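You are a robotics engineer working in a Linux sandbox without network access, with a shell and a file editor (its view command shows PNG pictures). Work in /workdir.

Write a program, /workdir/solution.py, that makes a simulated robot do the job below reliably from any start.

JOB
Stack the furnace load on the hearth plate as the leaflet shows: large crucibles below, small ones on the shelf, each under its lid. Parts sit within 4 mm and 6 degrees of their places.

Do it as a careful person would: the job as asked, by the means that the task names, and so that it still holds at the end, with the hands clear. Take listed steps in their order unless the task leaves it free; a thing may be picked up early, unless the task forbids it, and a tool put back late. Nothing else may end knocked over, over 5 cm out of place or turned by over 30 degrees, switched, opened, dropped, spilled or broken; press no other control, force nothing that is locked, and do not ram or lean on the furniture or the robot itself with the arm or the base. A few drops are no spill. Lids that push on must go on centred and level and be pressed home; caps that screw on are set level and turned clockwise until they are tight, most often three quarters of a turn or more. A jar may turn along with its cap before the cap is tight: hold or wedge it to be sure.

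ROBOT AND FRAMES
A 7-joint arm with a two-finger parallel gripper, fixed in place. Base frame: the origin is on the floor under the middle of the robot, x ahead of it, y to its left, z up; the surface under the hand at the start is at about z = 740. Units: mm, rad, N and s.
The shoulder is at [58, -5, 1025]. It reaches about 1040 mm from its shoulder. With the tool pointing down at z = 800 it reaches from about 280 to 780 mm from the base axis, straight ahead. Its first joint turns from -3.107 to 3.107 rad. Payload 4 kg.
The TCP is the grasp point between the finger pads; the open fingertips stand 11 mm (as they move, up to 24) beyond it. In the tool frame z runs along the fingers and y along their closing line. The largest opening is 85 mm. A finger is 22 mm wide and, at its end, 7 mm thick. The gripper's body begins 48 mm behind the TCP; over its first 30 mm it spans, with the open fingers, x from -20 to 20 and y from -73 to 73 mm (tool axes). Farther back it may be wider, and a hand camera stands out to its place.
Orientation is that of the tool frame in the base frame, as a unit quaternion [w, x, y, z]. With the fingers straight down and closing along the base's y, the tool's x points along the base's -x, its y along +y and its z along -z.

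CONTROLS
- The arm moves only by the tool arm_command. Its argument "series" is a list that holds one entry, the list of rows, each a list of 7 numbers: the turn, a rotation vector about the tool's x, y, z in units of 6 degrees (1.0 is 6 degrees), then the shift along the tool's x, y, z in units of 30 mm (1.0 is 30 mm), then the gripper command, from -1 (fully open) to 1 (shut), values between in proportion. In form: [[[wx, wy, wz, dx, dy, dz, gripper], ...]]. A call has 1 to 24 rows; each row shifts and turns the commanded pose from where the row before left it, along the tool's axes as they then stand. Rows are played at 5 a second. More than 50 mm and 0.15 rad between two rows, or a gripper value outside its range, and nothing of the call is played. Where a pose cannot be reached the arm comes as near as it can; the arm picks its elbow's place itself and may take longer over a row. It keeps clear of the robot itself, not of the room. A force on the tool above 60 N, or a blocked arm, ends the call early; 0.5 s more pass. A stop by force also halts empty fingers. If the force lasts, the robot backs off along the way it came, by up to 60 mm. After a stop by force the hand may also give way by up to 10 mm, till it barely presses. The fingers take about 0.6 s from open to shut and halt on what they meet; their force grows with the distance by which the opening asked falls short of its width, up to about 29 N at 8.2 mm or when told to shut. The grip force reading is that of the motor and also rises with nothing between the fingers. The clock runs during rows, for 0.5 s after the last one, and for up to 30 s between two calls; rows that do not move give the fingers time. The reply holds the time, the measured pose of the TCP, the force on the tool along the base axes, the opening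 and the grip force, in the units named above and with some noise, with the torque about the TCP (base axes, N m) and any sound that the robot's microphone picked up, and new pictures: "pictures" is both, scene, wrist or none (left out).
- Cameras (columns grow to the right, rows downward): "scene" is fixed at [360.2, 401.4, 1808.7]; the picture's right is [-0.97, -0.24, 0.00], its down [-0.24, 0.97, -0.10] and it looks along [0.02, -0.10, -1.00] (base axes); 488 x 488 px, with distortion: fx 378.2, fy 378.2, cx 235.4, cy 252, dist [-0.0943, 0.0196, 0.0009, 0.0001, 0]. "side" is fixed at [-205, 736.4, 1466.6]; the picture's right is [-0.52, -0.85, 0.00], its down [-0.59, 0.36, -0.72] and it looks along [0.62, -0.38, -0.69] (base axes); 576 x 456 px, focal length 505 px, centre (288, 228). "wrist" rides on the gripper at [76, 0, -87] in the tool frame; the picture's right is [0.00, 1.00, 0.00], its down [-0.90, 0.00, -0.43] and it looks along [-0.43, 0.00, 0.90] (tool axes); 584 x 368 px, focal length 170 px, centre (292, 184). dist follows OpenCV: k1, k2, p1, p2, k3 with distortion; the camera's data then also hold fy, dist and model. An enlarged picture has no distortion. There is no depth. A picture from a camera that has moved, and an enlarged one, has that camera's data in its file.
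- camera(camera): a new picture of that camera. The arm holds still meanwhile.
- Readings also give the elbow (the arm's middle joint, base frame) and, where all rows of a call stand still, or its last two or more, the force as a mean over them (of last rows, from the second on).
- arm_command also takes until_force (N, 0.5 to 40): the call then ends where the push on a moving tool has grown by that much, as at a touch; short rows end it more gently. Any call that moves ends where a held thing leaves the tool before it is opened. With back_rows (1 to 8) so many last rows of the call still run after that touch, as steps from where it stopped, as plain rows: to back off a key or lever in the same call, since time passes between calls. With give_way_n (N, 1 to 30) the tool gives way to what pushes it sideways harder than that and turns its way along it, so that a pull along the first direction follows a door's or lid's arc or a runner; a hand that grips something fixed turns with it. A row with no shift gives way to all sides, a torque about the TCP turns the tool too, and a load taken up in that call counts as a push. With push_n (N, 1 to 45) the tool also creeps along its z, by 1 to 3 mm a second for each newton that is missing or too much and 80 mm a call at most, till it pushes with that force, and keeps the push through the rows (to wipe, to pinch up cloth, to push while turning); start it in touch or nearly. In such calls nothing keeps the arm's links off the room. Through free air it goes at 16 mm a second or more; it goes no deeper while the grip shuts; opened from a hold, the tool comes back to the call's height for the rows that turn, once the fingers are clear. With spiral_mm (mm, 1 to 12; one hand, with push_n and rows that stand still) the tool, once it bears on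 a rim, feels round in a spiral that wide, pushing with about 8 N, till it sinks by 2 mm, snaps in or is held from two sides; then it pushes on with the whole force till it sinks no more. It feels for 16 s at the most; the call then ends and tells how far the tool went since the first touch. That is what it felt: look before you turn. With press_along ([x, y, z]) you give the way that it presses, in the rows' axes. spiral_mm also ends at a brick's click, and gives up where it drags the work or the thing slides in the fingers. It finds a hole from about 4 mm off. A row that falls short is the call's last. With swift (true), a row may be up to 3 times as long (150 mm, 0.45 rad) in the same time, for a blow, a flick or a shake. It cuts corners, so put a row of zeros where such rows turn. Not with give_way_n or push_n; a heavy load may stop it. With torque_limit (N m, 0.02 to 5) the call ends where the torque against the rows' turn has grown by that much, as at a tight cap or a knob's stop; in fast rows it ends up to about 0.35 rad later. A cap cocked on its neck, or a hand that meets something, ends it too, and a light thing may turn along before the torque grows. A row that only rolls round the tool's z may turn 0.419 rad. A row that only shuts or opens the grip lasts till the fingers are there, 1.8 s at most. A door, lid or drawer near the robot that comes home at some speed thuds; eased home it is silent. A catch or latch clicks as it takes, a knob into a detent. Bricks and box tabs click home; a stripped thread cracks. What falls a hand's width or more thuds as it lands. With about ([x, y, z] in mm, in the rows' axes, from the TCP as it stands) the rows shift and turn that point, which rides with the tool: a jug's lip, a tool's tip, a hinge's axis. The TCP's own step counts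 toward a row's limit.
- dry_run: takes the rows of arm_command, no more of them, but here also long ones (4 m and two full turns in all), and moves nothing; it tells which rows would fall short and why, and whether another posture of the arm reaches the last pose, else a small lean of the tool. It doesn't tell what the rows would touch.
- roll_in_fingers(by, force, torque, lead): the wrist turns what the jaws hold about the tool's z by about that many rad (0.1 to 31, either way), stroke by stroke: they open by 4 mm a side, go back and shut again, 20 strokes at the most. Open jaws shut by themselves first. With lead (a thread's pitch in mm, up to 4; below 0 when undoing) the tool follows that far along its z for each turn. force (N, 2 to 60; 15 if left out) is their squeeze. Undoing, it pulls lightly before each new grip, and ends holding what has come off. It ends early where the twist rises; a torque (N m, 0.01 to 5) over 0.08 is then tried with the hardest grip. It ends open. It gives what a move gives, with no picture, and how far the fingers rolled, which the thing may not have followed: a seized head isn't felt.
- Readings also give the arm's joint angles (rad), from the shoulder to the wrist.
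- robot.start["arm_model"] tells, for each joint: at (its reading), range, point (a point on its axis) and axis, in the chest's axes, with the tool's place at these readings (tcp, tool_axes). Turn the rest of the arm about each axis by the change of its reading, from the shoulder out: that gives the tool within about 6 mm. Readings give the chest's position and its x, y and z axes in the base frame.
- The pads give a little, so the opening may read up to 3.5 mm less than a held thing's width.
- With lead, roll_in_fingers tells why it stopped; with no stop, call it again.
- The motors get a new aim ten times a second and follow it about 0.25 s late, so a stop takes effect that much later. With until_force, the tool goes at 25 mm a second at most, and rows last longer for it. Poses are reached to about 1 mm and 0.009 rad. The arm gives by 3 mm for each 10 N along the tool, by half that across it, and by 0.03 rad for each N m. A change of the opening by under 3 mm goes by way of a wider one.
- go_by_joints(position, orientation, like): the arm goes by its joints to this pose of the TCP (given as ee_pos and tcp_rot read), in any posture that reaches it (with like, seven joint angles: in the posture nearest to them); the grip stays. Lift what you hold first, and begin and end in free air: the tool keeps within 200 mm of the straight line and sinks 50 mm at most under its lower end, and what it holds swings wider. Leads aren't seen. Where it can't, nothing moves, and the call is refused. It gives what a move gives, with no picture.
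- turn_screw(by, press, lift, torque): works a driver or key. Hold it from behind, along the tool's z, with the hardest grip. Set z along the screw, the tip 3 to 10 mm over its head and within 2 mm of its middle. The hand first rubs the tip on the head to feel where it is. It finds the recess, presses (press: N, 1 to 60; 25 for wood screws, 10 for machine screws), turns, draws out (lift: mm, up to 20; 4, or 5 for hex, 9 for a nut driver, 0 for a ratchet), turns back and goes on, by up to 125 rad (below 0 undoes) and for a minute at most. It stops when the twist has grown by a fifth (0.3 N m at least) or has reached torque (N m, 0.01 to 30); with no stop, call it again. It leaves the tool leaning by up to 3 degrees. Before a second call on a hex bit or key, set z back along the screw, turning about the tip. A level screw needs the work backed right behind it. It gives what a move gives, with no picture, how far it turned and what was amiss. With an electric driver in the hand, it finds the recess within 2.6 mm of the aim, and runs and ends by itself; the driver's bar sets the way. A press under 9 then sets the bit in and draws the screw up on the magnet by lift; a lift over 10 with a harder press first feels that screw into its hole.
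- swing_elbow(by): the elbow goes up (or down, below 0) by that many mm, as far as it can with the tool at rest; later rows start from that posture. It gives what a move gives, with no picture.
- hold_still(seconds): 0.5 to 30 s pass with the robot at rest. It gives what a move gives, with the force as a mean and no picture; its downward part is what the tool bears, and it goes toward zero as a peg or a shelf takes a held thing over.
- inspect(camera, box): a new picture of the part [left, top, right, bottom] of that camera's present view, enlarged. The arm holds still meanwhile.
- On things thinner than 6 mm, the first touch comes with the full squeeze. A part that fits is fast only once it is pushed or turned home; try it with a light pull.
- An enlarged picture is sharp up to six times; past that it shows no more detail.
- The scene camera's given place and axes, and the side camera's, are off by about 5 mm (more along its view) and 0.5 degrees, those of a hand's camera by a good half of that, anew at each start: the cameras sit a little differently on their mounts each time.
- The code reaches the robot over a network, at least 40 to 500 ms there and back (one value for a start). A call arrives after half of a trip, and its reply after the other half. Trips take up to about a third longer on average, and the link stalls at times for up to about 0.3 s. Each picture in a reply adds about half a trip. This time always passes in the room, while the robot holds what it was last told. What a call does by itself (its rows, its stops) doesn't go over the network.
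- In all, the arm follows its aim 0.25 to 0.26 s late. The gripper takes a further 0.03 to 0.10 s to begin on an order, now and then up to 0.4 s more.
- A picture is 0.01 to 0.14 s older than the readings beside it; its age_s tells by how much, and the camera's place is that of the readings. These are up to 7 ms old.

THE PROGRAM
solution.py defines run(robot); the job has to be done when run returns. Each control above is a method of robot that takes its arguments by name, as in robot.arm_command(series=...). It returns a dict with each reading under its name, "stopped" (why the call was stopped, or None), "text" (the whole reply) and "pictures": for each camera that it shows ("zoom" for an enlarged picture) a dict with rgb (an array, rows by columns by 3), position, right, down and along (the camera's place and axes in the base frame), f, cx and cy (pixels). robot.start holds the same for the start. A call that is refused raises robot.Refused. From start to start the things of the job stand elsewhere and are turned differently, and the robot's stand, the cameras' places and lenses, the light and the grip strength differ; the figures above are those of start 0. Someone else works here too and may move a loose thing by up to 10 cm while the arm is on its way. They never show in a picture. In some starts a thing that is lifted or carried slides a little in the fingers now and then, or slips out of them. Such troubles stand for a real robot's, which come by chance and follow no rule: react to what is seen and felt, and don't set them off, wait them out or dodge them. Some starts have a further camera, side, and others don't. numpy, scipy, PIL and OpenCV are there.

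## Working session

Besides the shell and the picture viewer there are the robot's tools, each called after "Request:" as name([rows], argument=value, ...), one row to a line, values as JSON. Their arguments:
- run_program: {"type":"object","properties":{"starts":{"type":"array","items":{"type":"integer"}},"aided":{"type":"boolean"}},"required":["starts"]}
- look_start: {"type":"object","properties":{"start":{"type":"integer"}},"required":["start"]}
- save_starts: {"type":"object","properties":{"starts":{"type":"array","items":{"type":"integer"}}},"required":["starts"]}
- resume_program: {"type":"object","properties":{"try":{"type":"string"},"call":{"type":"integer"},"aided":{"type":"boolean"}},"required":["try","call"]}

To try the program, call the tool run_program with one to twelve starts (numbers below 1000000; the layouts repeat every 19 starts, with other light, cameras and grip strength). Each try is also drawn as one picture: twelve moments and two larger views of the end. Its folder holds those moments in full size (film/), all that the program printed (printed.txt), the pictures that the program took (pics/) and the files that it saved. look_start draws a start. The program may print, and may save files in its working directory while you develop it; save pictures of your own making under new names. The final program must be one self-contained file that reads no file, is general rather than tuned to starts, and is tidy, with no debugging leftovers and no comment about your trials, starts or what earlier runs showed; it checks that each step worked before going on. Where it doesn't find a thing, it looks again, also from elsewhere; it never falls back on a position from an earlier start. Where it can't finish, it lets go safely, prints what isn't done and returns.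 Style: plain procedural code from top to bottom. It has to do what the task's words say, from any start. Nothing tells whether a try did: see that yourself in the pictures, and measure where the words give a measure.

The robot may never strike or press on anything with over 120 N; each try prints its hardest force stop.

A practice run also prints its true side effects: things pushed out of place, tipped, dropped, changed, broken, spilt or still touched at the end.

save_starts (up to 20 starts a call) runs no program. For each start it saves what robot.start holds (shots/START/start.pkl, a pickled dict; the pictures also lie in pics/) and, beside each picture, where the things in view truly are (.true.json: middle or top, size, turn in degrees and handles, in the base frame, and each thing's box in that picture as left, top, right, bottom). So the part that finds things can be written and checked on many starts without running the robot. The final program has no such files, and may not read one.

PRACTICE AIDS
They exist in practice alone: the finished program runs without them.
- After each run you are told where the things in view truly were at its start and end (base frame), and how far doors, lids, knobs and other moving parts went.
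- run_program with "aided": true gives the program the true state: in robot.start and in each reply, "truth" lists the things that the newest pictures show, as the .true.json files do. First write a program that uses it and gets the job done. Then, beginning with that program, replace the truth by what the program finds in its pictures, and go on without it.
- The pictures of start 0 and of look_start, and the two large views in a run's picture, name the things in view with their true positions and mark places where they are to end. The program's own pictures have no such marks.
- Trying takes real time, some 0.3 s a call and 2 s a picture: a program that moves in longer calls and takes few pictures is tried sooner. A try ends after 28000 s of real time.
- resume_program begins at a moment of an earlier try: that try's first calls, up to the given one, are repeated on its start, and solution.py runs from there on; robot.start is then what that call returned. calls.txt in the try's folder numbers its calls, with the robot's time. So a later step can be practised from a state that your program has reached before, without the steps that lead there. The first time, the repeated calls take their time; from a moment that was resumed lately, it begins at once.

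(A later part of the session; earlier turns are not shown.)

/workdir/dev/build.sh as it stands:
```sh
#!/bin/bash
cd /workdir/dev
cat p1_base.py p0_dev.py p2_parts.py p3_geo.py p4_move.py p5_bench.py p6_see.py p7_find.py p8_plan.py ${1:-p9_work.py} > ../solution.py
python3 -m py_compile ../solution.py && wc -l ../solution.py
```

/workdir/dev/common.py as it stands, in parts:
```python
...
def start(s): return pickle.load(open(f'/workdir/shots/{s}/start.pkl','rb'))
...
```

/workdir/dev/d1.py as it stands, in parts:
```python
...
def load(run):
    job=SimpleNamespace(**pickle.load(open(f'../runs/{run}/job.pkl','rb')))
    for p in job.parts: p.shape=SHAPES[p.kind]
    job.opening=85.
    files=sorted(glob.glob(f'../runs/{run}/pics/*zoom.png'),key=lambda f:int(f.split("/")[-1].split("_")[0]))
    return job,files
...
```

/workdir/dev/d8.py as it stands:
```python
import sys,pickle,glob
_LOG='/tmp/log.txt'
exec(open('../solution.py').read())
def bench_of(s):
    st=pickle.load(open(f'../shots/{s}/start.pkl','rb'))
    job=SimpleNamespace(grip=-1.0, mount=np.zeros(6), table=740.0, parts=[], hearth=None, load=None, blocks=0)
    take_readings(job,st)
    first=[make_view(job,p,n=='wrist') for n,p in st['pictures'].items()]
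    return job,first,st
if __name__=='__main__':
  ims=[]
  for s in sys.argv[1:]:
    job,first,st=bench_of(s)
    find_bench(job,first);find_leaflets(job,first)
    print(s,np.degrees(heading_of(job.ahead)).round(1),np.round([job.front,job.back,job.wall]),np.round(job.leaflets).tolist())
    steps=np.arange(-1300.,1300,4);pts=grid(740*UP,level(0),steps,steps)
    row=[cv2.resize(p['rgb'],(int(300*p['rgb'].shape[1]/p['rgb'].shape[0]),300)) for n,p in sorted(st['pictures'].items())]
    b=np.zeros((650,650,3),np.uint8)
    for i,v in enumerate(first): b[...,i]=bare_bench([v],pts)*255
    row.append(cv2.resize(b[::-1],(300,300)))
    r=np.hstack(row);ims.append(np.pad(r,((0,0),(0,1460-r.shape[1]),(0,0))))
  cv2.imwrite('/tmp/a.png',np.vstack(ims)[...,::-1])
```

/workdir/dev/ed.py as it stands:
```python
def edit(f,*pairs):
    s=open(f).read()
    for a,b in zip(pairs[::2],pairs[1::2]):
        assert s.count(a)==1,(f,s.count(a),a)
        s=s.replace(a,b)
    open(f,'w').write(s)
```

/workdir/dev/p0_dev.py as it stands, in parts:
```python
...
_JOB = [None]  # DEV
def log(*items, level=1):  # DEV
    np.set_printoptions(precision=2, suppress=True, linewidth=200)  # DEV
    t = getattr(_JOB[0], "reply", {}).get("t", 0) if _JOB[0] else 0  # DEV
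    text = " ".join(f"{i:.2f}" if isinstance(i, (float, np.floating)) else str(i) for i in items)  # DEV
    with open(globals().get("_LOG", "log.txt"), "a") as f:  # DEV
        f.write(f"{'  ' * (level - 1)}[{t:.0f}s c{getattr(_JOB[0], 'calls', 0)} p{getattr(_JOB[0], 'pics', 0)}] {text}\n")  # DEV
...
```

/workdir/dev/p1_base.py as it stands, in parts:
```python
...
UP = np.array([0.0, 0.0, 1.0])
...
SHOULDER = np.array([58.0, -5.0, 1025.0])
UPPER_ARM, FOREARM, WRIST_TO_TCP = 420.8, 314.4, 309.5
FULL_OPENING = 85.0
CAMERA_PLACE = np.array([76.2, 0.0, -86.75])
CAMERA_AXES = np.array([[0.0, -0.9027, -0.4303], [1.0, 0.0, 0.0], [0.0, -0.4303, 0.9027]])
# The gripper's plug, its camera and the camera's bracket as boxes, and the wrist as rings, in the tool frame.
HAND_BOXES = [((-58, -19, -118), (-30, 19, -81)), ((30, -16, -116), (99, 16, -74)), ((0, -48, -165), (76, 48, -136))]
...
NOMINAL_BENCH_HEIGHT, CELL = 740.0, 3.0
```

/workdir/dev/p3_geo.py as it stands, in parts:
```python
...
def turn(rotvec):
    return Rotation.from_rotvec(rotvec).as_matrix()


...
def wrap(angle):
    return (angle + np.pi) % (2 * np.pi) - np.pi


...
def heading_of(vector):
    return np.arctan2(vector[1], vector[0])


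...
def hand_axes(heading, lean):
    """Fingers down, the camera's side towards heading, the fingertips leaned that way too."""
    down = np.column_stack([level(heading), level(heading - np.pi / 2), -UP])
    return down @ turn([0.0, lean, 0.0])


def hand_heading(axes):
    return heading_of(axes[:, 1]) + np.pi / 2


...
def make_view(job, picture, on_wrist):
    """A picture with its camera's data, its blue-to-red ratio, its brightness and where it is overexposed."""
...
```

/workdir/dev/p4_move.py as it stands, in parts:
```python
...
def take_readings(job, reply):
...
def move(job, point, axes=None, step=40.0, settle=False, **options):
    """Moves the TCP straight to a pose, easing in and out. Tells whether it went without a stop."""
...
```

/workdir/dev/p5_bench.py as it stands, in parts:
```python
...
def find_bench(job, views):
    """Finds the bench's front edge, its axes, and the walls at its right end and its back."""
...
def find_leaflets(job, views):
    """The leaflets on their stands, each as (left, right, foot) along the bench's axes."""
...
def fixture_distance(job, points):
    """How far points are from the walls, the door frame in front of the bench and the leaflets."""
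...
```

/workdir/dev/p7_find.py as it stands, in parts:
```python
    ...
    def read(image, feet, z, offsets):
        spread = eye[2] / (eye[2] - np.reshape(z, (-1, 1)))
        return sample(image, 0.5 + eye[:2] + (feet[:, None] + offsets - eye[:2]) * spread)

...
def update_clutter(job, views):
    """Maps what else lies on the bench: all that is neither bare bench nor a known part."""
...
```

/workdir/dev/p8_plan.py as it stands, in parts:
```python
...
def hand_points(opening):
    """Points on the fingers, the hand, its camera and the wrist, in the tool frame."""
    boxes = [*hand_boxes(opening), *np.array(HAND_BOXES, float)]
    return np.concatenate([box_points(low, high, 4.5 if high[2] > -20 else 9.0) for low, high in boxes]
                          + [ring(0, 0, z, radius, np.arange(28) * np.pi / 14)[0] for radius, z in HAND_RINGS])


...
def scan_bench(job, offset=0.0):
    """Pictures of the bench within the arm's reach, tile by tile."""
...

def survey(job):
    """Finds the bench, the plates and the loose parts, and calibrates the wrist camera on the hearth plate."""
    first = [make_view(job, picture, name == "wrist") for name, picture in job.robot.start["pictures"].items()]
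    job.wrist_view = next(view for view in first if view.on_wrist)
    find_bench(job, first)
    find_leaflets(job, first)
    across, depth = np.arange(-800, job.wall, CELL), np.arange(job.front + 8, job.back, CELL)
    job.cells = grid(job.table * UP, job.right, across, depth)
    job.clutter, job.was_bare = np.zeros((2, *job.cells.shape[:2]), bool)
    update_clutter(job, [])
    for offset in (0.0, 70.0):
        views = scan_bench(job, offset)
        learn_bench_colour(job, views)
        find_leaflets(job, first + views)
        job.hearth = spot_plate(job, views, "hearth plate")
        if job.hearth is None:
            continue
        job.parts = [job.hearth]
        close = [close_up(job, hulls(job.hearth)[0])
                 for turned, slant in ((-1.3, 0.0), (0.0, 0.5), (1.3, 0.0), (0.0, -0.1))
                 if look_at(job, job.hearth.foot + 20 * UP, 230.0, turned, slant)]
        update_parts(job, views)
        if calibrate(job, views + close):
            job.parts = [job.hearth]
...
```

```bash
cd /workdir/dev; cat > d9.py <<'E'
import os
exec(open('d8.py').read().split("if __name__")[0])
from multiprocessing import Pool
def one(s):
    job,first,st=bench_of(s)
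    find_bench(job,first);find_leaflets(job,first)
    pts=job.tcp+hand_points(85)@job.axes.T
    return s,np.array(st['joint angles']),job.tcp,np.degrees(heading_of(job.ahead)),job.front,job.back,job.wall,fixture_distance(job,pts).min(),job.tcp@job.right,job.tcp@job.ahead,np.degrees(hand_heading(job.axes)),job.leaflets,sorted(st['pictures'])
S=sorted(int(os.path.basename(p)) for p in glob.glob('../shots/*'))
with Pool(os.cpu_count()) as p: R=p.map(one,S)
pickle.dump(R,open('/tmp/starts.pkl','wb'))
np.set_printoptions(precision=2,suppress=True,linewidth=200)
print(len(R))
for r in R:
    q=r[1]
    if q[1]<0 or abs(q[2])>1.2 or q[6]<0 or r[7]<25 or abs(q[4])>1 or abs(r[3]-45)>1.5 or len(r[11])!=2 or abs(r[5]-r[4]-620)>25: print(r[0],q,r[2].round(),'%.1f f%.0f b%.0f w%.0f clear %.0f u%.0f v%.0f h%.0f'%r[3:11],len(r[11]),len(r[12]))
A=np.array([r[3:11] for r in R]);print(A.min(0),A.max(0));print(np.array([r[2] for r in R]).min(0),np.array([r[2] for r in R]).max(0))
E
time python3 d9.py
```

```text
142
17 [-0.46  0.41 -1.09  1.65  0.38  1.31  2.44] [ 432.  120. 1024.] 0.0 f320 b952 w460 clear 402 u-120 v432 h180 2 3
22 [ 1.65  0.41 -0.18  1.41  0.07  1.34  1.31] [ -34.  458. 1030.] 46.8 f374 b1006 w421 clear 538 u-339 v311 h180 2 3
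26 [ 2.22 -0.87  1.32  1.63  0.85  1.73  2.29] [ 460.  -12. 1044.] 44.8 f368 b984 w538 clear 109 u332 v318 h180 2 3
34 [ 0.41  0.51  0.76  1.44 -0.36  1.33 -2.77] [ 543.  -25. 1003.] 44.8 f369 b995 w496 clear -1 u400 v368 h180 2 3
36 [ 0.05  0.22  0.35  1.54 -0.07  1.4  -2.84] [ 452.  -86. 1070.] 0.0 f332 b948 w448 clear 287 u86 v452 h180 2 3
101 [-0.7   0.47 -1.4   1.51  0.46  1.55  2.45] [ 432.   79. 1090.] 45.0 f416 b1044 w393 clear 46 u250 v361 h180 2 3
102 [ 0.02  0.21  0.31  1.5  -0.07  1.43 -2.85] [ 452.  -86. 1082.] 45.0 f368 b981 w543 clear 65 u380 v258 h180 2 3
104 [ 2.12 -0.74  1.46  1.55  0.74  1.66  2.52] [ 467.  -45. 1064.] 44.5 f372 b980 w540 clear 83 u359 v302 h180 2 3
105 [-0.5   0.6  -0.91  1.38  0.47  1.39  2.73] [ 543.    9. 1010.] 45.0 f334 b950 w444 clear -19 u378 v391 h180 2 3
112 [ 0.25  0.25  0.62  1.58 -0.15  1.36 -2.75] [ 450.  -93. 1056.] 0.2 f324 b954 w456 clear 286 u95 v450 h180 2 3
120 [-0.53  0.45 -1.24  1.45  0.43  1.54  2.45] [ 448.  106. 1090.] 45.0 f424 b1047 w399 clear 60 u242 v392 h180 2 3
131 [-0.28  0.43 -0.85  1.64  0.34  1.22  2.5 ] [458. 127. 995.] 0.0 f328 b944 w448 clear 359 u-127 v458 h180 2 3
3006 [-0.36  0.63 -0.96  1.39  0.51  1.39  2.54] [ 537.   85. 1006.] 45.2 f419 b1040 w397 clear -20 u322 v438 h180 2 3
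3007 [ 2.23 -0.74  1.51  1.69  0.74  1.52  2.36] [ 460.   10. 1019.] 45.2 f323 b940 w448 clear 31 u320 v331 h180 2 3
3010 [ 2.22 -0.81  1.34  1.57  0.8   1.73  2.33] [ 460.   -4. 1065.] 45.0 f325 b953 w501 clear 75 u328 v322 h180 2 3
5004 [ 0.29  0.47  0.79  1.38 -0.33  1.43 -2.65] [ 524.  -93. 1042.] 45.0 f368 b984 w552 clear 17 u437 v305 h180 2 3
5009 [-0.72  0.48 -1.44  1.53  0.48  1.55  2.42] [ 430.   78. 1086.] 45.0 f368 b998 w495 clear 148 u249 v359 h180 2 3
5014 [-0.32  0.53  0.49  1.32 -0.24  1.35 -2.33] [ 478. -289. 1009.] 0.0 f324 b940 w448 clear 84 u289 v478 h180 2 3
68024 [ 0.93  0.52  1.37  1.74 -0.53  1.33 -2.6 ] [460.  14. 997.] 44.2 f424 b1049 w395 clear -13 u311 v339 h180 2 3
900007 [ 2.23 -0.84  1.33  1.61  0.83  1.72  2.29] [ 460.   -3. 1050.] 44.8 f378 b1011 w504 clear 81 u326 v324 h180 2 3
900009 [-0.33  0.3  -0.98  1.55  0.25  1.43  2.47] [ 409.  154. 1077.] 0.0 f324 b944 w448 clear 443 u-154 v409 h180 2 3
900010 [ 2.16 -0.79  1.43  1.66  0.78  1.61  2.39] [ 459.  -21. 1034.] 45.2 f325 b948 w558 clear 120 u341 v308 h180 2 3
900015 [-0.81  0.73 -1.65  1.52  0.73  1.66  2.36] [ 460.   17. 1066.] 45.0 f419 b1038 w393 clear -18 u313 v337 h180 2 3
900017 [-0.47  0.36 -0.84  1.63  0.28  1.28  2.72] [ 456.   59. 1023.] 44.8 f424 b1052 w396 clear 19 u279 v366 h180 2 3
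[   0.    312.11  931.22  342.24  -20.42 -338.92  248.86  179.89] [  46.75  431.63 1064.97  610.94  601.1   436.78  573.42  180.11]
[ -34.  -289.4  979.4] [ 543.3  459.8 1089.5]
real	0m35.800s
user	1m3.771s
sys	0m2.454s
```

```bash
cd /workdir/dev; for d in ../runs/01[4-7]_*; do echo -n "$(basename $d):$(grep -c swing_elbow $d/calls.txt) "; done; echo; python3 - <<'E'
import pickle,numpy as np
from scipy.spatial.transform import Rotation as R
np.set_printoptions(precision=2,suppress=True,linewidth=200)
st=pickle.load(open('../shots/3007/start.pkl','rb'))
m=st['arm_model']
print(m if not isinstance(m,dict) else {k:v for k,v in m.items()})
E
```

```text
014_start201:2 014_start202:0 014_start203:0 014_start205:53 014_start206:1 014_start207:1 014_start208:1 015_start203:0 015_start209:3 015_start210:1 015_start211:0 015_start213:0 015_start216:1 015_start217:1 015_start218:5 016_start204:2 016_start212:7 016_start214:3 016_start215:3 016_start219:1 017_start3001:3 017_start3002:2 017_start3003:2 017_start3004:2 017_start3005:2 017_start3006:0 017_start3007:103 017_start3008:2 017_start3009:1 017_start3010:110 
{'at': [2.22669, -0.74107, 1.5139, 1.69, 0.74142, 1.52018, 2.36248], 'range': [[-3.05433, 3.05433], [-2.19911, 2.19911], [-3.05433, 3.05433], [0.03491, 2.53073], [-3.05433, 3.05433], [-2.04204, 2.04204], [-3.05433, 3.05433]], 'point': [[60.0, 0.0, -128.4], [64.3, 3.3, 0.0], [155.9, -105.4, 155.2], [239.4, -214.4, 314.7], [384.5, -64.8, 308.7], [459.7, 9.6, 303.4], [459.8, 9.8, 136.0]], 'axis': [[0.0, 0.0, 1.0], [-0.7925, -0.6099, 0.0], [-0.4117, 0.535, -0.7377], [-0.4943, 0.549, 0.674], [-0.7112, -0.7012, 0.0495], [-0.7021, 0.7121, -0.0006], [-0.0012, -0.0003, 1.0]], 'slides': [False, False, False, False, False, False, False], 'tcp': [459.9, 9.8, -6.1], 'tool_axes':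 [[-1.0, 0.0008, -0.0012], [0.0008, 1.0, 0.0003], [0.0012, 0.0003, -1.0]]}
```

```bash
cd /workdir/dev; grep -n -E "elbow|REPLY" ../runs/014_start205/log.txt | cut -c1-220 | head -70; ls ../runs/014_start205 | head; python3 -c "
import json;print(json.load(open('../runs/014_start205/pics/000_wrist.json')))"
```

```text
2:[3s c1 p0] REPLY ['width: 85.1', 'joint angles: [-2.819, -0.185, -2.47, 1.597, -0.117, 1.4, -2.78]', 'out of reach, approached as far as the arm can: row 1']
3:  [3s c1 p0] elbow 224.58 -> 56.25 up 89.70 tcp [-0.1  0.   0.1]
4:[10s c3 p0] REPLY ['width: 85.1', 'joint angles: [-1.58, -0.37, -2.986, 1.555, 0.087, 1.215, -1.546]', "out of reach, approached as far as the arm can: row 3 (row 3: the arm would meet the robot's body; short by 21.0 m
9:[21s c11 p3] REPLY ['width: 85.1', 'joint angles: [-2.892, -0.45, -2.78, 1.534, -0.33, 1.086, 0.993]', 'out of reach, approached as far as the arm can: row 1', 'stops so far: 1']
10:  [21s c11 p3] elbow 97.44 -> 54.06 up 13.80 tcp [ 0.1 -0.1  0.8]
14:[30s c18 p6] REPLY ['width: 85.1', 'joint angles: [-2.19, -0.733, -2.887, 1.011, -0.188, 1.23, 0.054]', 'out of reach, approached as far as the arm can: row 1', 'stops so far: 1']
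15:  [30s c18 p6] elbow 94.32 -> 39.79 up 21.10 tcp [0.8 0.3 0. ]
20:[41s c25 p9] REPLY ['width: 85.1', 'joint angles: [-2.128, -0.756, -2.793, 1.248, -0.239, 1.171, -1.175]', 'out of reach, approached as far as the arm can: row 1', 'stops so far: 1']
21:  [41s c25 p9] elbow 120.88 -> 58.28 up 29.40 tcp [-0.3  0.3  0.1]
25:[53s c32 p12] REPLY ['width: 85.1', 'joint angles: [-2.241, -0.843, -2.831, 1.056, -0.218, 1.408, 0.161]', 'out of reach, approached as far as the arm can: row 1', 'stops so far: 1']
26:  [53s c32 p12] elbow 117.60 -> 48.38 up 36.40 tcp [ 0.4 -0.4 -0.1]
267:[76s c40 p15] REPLY ['width: 52.5', 'joint angles: [-2.066, -0.768, -3.047, 1.325, -0.075, 1.054, 0.08]', 'out of reach, approached as far as the arm can: row 1', 'stops so far: 1']
268:  [76s c40 p15] elbow 92.44 -> 20.52 up 22.90 tcp [ 0.2  0.1 -0.2]
293:[111s c69 p21] REPLY ['width: 52.1', 'joint angles: [-1.888, -0.794, -2.951, 1.278, -0.155, 1.087, 0.258]', 'out of reach, approached as far as the arm can: row 1', 'stops so far: 1']
294:  [111s c69 p21] elbow 90.93 -> 35.50 up 18.80 tcp [ 0.1 -0.1  0. ]
301:[125s c80 p23] REPLY ['width: 37.3', 'joint angles: [-2.299, -0.871, -2.845, 1.058, -0.243, 1.241, -0.569]', 'out of reach, approached as far as the arm can: row 1', 'stops so far: 1']
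302:  [125s c80 p23] elbow 114.90 -> 49.89 up 33.30 tcp [-0.3  0.1  0.2]
322:[156s c105 p28] REPLY ['width: 37.7', 'joint angles: [-2.244, -0.703, -2.99, 1.391, -0.113, 1.054, 0.054]', 'out of reach, approached as far as the arm can: row 1', 'stops so far: 1']
323:  [156s c105 p28] elbow 91.40 -> 30.66 up 15.10 tcp [0.  0.  0.2]
336:[176s c122 p31] REPLY ['width: 51.6', 'joint angles: [-1.464, -0.66, -2.751, 1.597, -0.288, 0.944, 0.382]', 'out of reach, approached as far as the arm can: row 1', 'stops so far: 1']
337:  [176s c122 p31] elbow 90.15 -> 66.21 up 4.30 tcp [ 0.4 -0.5 -0.2]
342:[191s c133 p33] REPLY ['width: 36.4', 'joint angles: [-2.255, -0.735, -2.805, 1.353, -0.251, 1.096, -0.255]', 'out of reach, approached as far as the arm can: row 1', 'stops so far: 1']
343:  [191s c133 p33] elbow 136.77 -> 56.95 up 37.90 tcp [-0.3  0.1 -0.4]
354:[207s c146 p36] REPLY ['width: 28.0', 'joint angles: [-2.358, -0.744, -2.997, 1.367, -0.105, 1.044, -0.361]', 'out of reach, approached as far as the arm can: row 1', 'stops so far: 1']
355:  [207s c146 p36] elbow 92.02 -> 29.29 up 18.90 tcp [-0.1 -0.3 -1.1]
362:[221s c158 p38] REPLY ['width: 12.9', 'joint angles: [-2.274, -0.892, -2.789, 1.079, -0.298, 1.218, 0.253]', 'out of reach, approached as far as the arm can: row 1', 'stops so far: 1']
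363:  [221s c158 p38] elbow 100.98 -> 54.13 up 20.10 tcp [-0.4  0.3 -0.2]
383:[250s c185 p43] REPLY ['width: 13.4', 'joint angles: [-2.094, -0.675, -2.759, 1.536, -0.314, 0.869, 0.218]', 'out of reach, approached as far as the arm can: row 1', 'stops so far: 1']
384:  [250s c185 p43] elbow 105.52 -> 67.06 up 14.90 tcp [ 0.5  0.2 -0.3]
396:[265s c198 p46] REPLY ['width: 28.0', 'joint angles: [-2.257, -0.653, -3.042, 1.559, -0.066, 0.808, 0.01]', 'out of reach, approached as far as the arm can: row 1', 'stops so far: 1']
397:  [265s c198 p46] elbow 90.10 -> 23.76 up 14.50 tcp [-0.1 -0.2 -0.3]
403:[277s c209 p48] REPLY ['width: 13.4', 'joint angles: [-1.869, -0.663, -2.8, 1.527, -0.246, 0.991, 0.183]', 'out of reach, approached as far as the arm can: row 1', 'stops so far: 1']
404:  [277s c209 p48] elbow 95.39 -> 59.38 up 8.30 tcp [ 0.  -0.1 -0.1]
405:[281s c211 p48] REPLY ['width: 13.4', 'joint angles: [-2.246, -0.75, -2.794, 1.367, -0.267, 1.075, 0.279]', 'out of reach, approached as far as the arm can: row 1', 'stops so far: 1']
406:  [281s c211 p48] elbow 96.41 -> 60.98 up 10.50 tcp [ 0.  -0.3  0.7]
420:[300s c228 p51] REPLY ['width: 28.0', 'joint angles: [-1.639, -0.627, -2.731, 1.662, -0.3, 0.92, 0.328]', 'out of reach, approached as far as the arm can: row 1', 'stops so far: 1']
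421:  [300s c228 p51] elbow 90.45 -> 68.25 up 7.10 tcp [0. 0. 0.]
427:[310s c238 p53] REPLY ['width: 13.2', 'joint angles: [-1.658, -0.613, -2.766, 1.642, -0.265, 0.939, 0.293]', 'out of reach, approached as far as the arm can: row 1', 'stops so far: 1']
428:  [310s c238 p53] elbow 91.18 -> 58.79 up 10.10 tcp [ 0.1 -0.2 -0.5]
441:[328s c254 p56] REPLY ['width: 50.2', 'joint angles: [-2.196, -0.888, -2.866, 1.098, -0.232, 1.18, 0.106]', 'out of reach, approached as far as the arm can: row 1', 'stops so far: 1']
442:  [328s c254 p56] elbow 90.51 -> 46.14 up 14.40 tcp [0.1 0.4 0.5]
452:[337s c260 p57] REPLY ['width: 85.0', 'joint angles: [-1.447, -0.656, -2.761, 1.674, -0.12, 0.635, -0.543]', 'out of reach, approached as far as the arm can: row 1', 'stops so far: 1']
453:  [337s c260 p57] elbow 107.43 -> 64.99 up 12.00 tcp [0.7 0.2 0. ]
459:[350s c267 p59] REPLY ['width: 36.1', 'joint angles: [-1.765, -0.848, -2.95, 1.161, -0.159, 1.145, 0.126]', 'out of reach, approached as far as the arm can: row 1', 'stops so far: 1']
460:  [350s c267 p59] elbow 115.39 -> 34.99 up 32.30 tcp [0.4 0.1 0.1]
475:[370s c279 p63] REPLY ['width: 85.3', 'joint angles: [-1.735, -0.606, -2.684, 1.429, -0.459, 1.094, 1.152]', 'out of reach, approached as far as the arm can: row 1', 'stops so far: 1']
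476:  [370s c279 p63] elbow 90.38 -> 70.91 up 4.90 tcp [0.8 0.7 0.1]
483:[375s c282 p64] REPLY ['width: 85.3', 'joint angles: [-1.012, -0.691, -2.257, 1.855, -0.606, 0.663, -0.182]', 'out of reach, approached as far as the arm can: row 1', 'stops so far: 1']
484:  [375s c282 p64] elbow 195.37 -> 150.82 up 36.30 tcp [ 0.1 -0.6  0.5]
487:[378s c284 p65] REPLY ['width: 85.3', 'joint angles: [-1.012, -0.693, -2.255, 1.855, -0.606, 0.663, -0.182]', 'out of reach, approached as far as the arm can: row 1', 'stops so far: 1']
488:  [378s c284 p65] elbow 150.90 -> 148.26 up -0.80 tcp [-0.1 -0.1 -0.2]
489:[384s c286 p65] REPLY ['width: 85.3', 'joint angles: [-1.843, -0.585, -2.897, 1.803, -0.557, 0.675, 1.302]', 'out of reach, approached as far as the arm can: row 1', 'stops so far: 1']
490:  [384s c286 p65] elbow 153.83 -> 42.49 up 40.40 tcp [-0.1 -0.1  0.2]
494:[392s c291 p66] REPLY ['width: 36.7', 'joint angles: [-1.644, -0.721, -2.866, 1.433, -0.215, 1.019, 0.136]', 'out of reach, approached as far as the arm can: row 1', 'stops so far: 1']
495:  [392s c291 p66] elbow 122.99 -> 47.06 up 28.60 tcp [ 0.2 -0.5 -0.4]
499:[399s c296 p67] REPLY ['width: 85.0', 'joint angles: [-0.939, -0.695, -1.946, 1.663, -0.66, 1.077, -0.086]', 'out of reach, approached as far as the arm can: row 1', 'stops so far: 1']
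500:  [399s c296 p67] elbow 178.60 -> 178.07 up -2.70 tcp [ 0.5  0.1 -0.1]
504:[400s c298 p68] REPLY ['width: 85.0', 'joint angles: [-0.939, -0.695, -1.946, 1.663, -0.66, 1.077, -0.086]', 'out of reach, approached as far as the arm can: row 1', 'stops so far: 1']
505:  [400s c298 p68] elbow 178.33 -> 178.33 up 0.00 tcp [0.  0.  0.1]
506:[405s c300 p68] REPLY ['width: 85.0', 'joint angles: [-1.299, -0.628, -2.093, 1.649, -0.768, 1.173, 1.388]', 'out of reach, approached as far as the arm can: row 1', 'stops so far: 1']
507:  [405s c300 p68] elbow 165.89 -> 152.14 up 5.80 tcp [-0.1 -0.1 -0.1]
513:[406s c302 p69] REPLY ['width: 85.0', 'joint angles: [-1.299, -0.628, -2.093, 1.649, -0.768, 1.173, 1.388]', 'out of reach, approached as far as the arm can: row 1', 'stops so far: 1']
514:  [406s c302 p69] elbow 152.02 -> 152.02 up 0.00 tcp [ 0.1  0.  -0.1]
515:[415s c304 p69] REPLY ['width: 85.0', 'joint angles: [-1.539, -0.714, -3.023, 1.176, 0.093, 1.314, -1.944]', 'out of reach, approached as far as the arm can: row 1', 'stops so far: 1']
516:  [415s c304 p69] elbow 192.97 -> 21.80 up 137.60 tcp [ 0.4 -0.3 -0.2]
525:[433s c313 p73] REPLY ['width: 85.0', 'joint angles: [-1.693, -0.553, -3.009, 1.335, 0.026, 1.103, -0.567]', 'out of reach, approached as far as the arm can: row 1', 'stops so far: 1']
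526:  [433s c313 p73] elbow 133.96 -> 25.04 up 36.10 tcp [-0.2 -0.1 -0.5]
532:[446s c324 p78] REPLY ['width: 85.0', 'joint angles: [-2.257, -0.586, -2.709, 1.314, -0.309, 1.124, 0.36]', 'out of reach, approached as far as the arm can: row 1', 'stops so far: 1']
533:  [446s c324 p78] elbow 91.57 -> 64.07 up 8.00 tcp [ 0.   0.1 -0.1]
599:[495s c362 p87] REPLY ['width: 36.5', 'joint angles: [-2.567, -0.82, -2.824, 1.248, -0.26, 1.112, 0.291]', 'out of reach, approached as far as the arm can: row 1', 'stops so far: 1']
calls.txt
film
film.png
job.pkl
log.txt
ov_015.jpg
ov_018.jpg
ov_019.jpg
ov_020.jpg
ov_021.jpg
{'position': [348.5, -61.6, 1160.7], 'right': [0.001, 1.0, -0.0002], 'down': [0.9016, -0.0008, 0.4327], 'along': [0.4327, -0.0006, -0.9016], 'f': 170.1, 'cx': 292.0, 'cy': 184.0, 'age_s': 0.033}
```

```bash
cd /workdir/dev; cat p9_survey.py; python3 - <<'E'
from ed import edit
edit('p8_plan.py','''def survey(job):
''','''def leave_start(job):
    """Swings the hand away from the wall, then brings the arm, which may start twisted, into its usual posture."""
    heading = float(heading_of(job.ahead))
    swing = turn(max(wrap(heading - heading_of(job.tcp - SHOULDER)), 0.0) * UP)
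    move(job, SHOULDER + swing @ (job.tcp - SHOULDER), swing @ job.axes)
    log("swung", job.tcp, job.reply["joint angles"])  # DEV
    x, y, z, w = Rotation.from_matrix(hand_axes(heading, 0.0)).as_quat().tolist()
    for out in (400.0, 350.0, 450.0):
        try:
            reply = job.robot.go_by_joints(position=(SHOULDER + out * job.ahead).tolist(), orientation=[w, x, y, z],
                                           like=[heading, *USUAL_POSTURE])
        except job.robot.Refused:
            import traceback; log("REFUSED", traceback.format_exc()[-300:])  # DEV
            continue
        take_readings(job, reply)
        log("home", job.tcp, job.reply["joint angles"], reply["text"][-200:])  # DEV
        return


def survey(job):
''','''    update_clutter(job, [])
    for offset in (0.0, 70.0):
        views = scan_bench(job, offset)
''','''    update_clutter(job, [])
    for offset in (0.0, 70.0):
        leave_start(job)
        views = scan_bench(job, offset)
        if not views:
            continue
''')
edit('p1_base.py','''FULL_OPENING = 85.0
''','''FULL_OPENING = 85.0
# The angles of the joints after the first with the elbow up and the fingers down.
USUAL_POSTURE = (0.25, 0.0, 1.65, 0.0, 1.25, 0.0)
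''')
E
cat > p9_survey.py <<'E'
def run(robot):
    job = SimpleNamespace(robot=robot, grip=-1.0, mount=np.zeros(6), table=NOMINAL_BENCH_HEIGHT,
                          parts=[], hearth=None, load=None, blocks=0)
    _JOB[0] = job
    take_readings(job, robot.start)
    first = [make_view(job, picture, name == "wrist") for name, picture in job.robot.start["pictures"].items()]
    job.wrist_view = next(view for view in first if view.on_wrist)
    find_bench(job, first)
    print(job.reply["joint angles"])
    leave_start(job)
    print(job.reply["joint angles"], job.tcp, job.reply["t"], job.reply["stopped"])
E
./build.sh p9_survey.py
```

```text
def seat_foot(seat):
    return on_part(seat.support, seat.offset)


def run(robot):
    job = SimpleNamespace(robot=robot, grip=-1.0, mount=np.zeros(6), table=740.0, parts=[], hearth=None, load=None)
    _JOB[0] = job
    take_readings(job, robot.start)
    survey(job)
    print("lacking", lacking(job))
    import pickle
    pickle.dump({k: v for k, v in vars(job).items() if k not in ("robot", "reply")}, open("job.pkl", "wb"))
1142 ../solution.py
```

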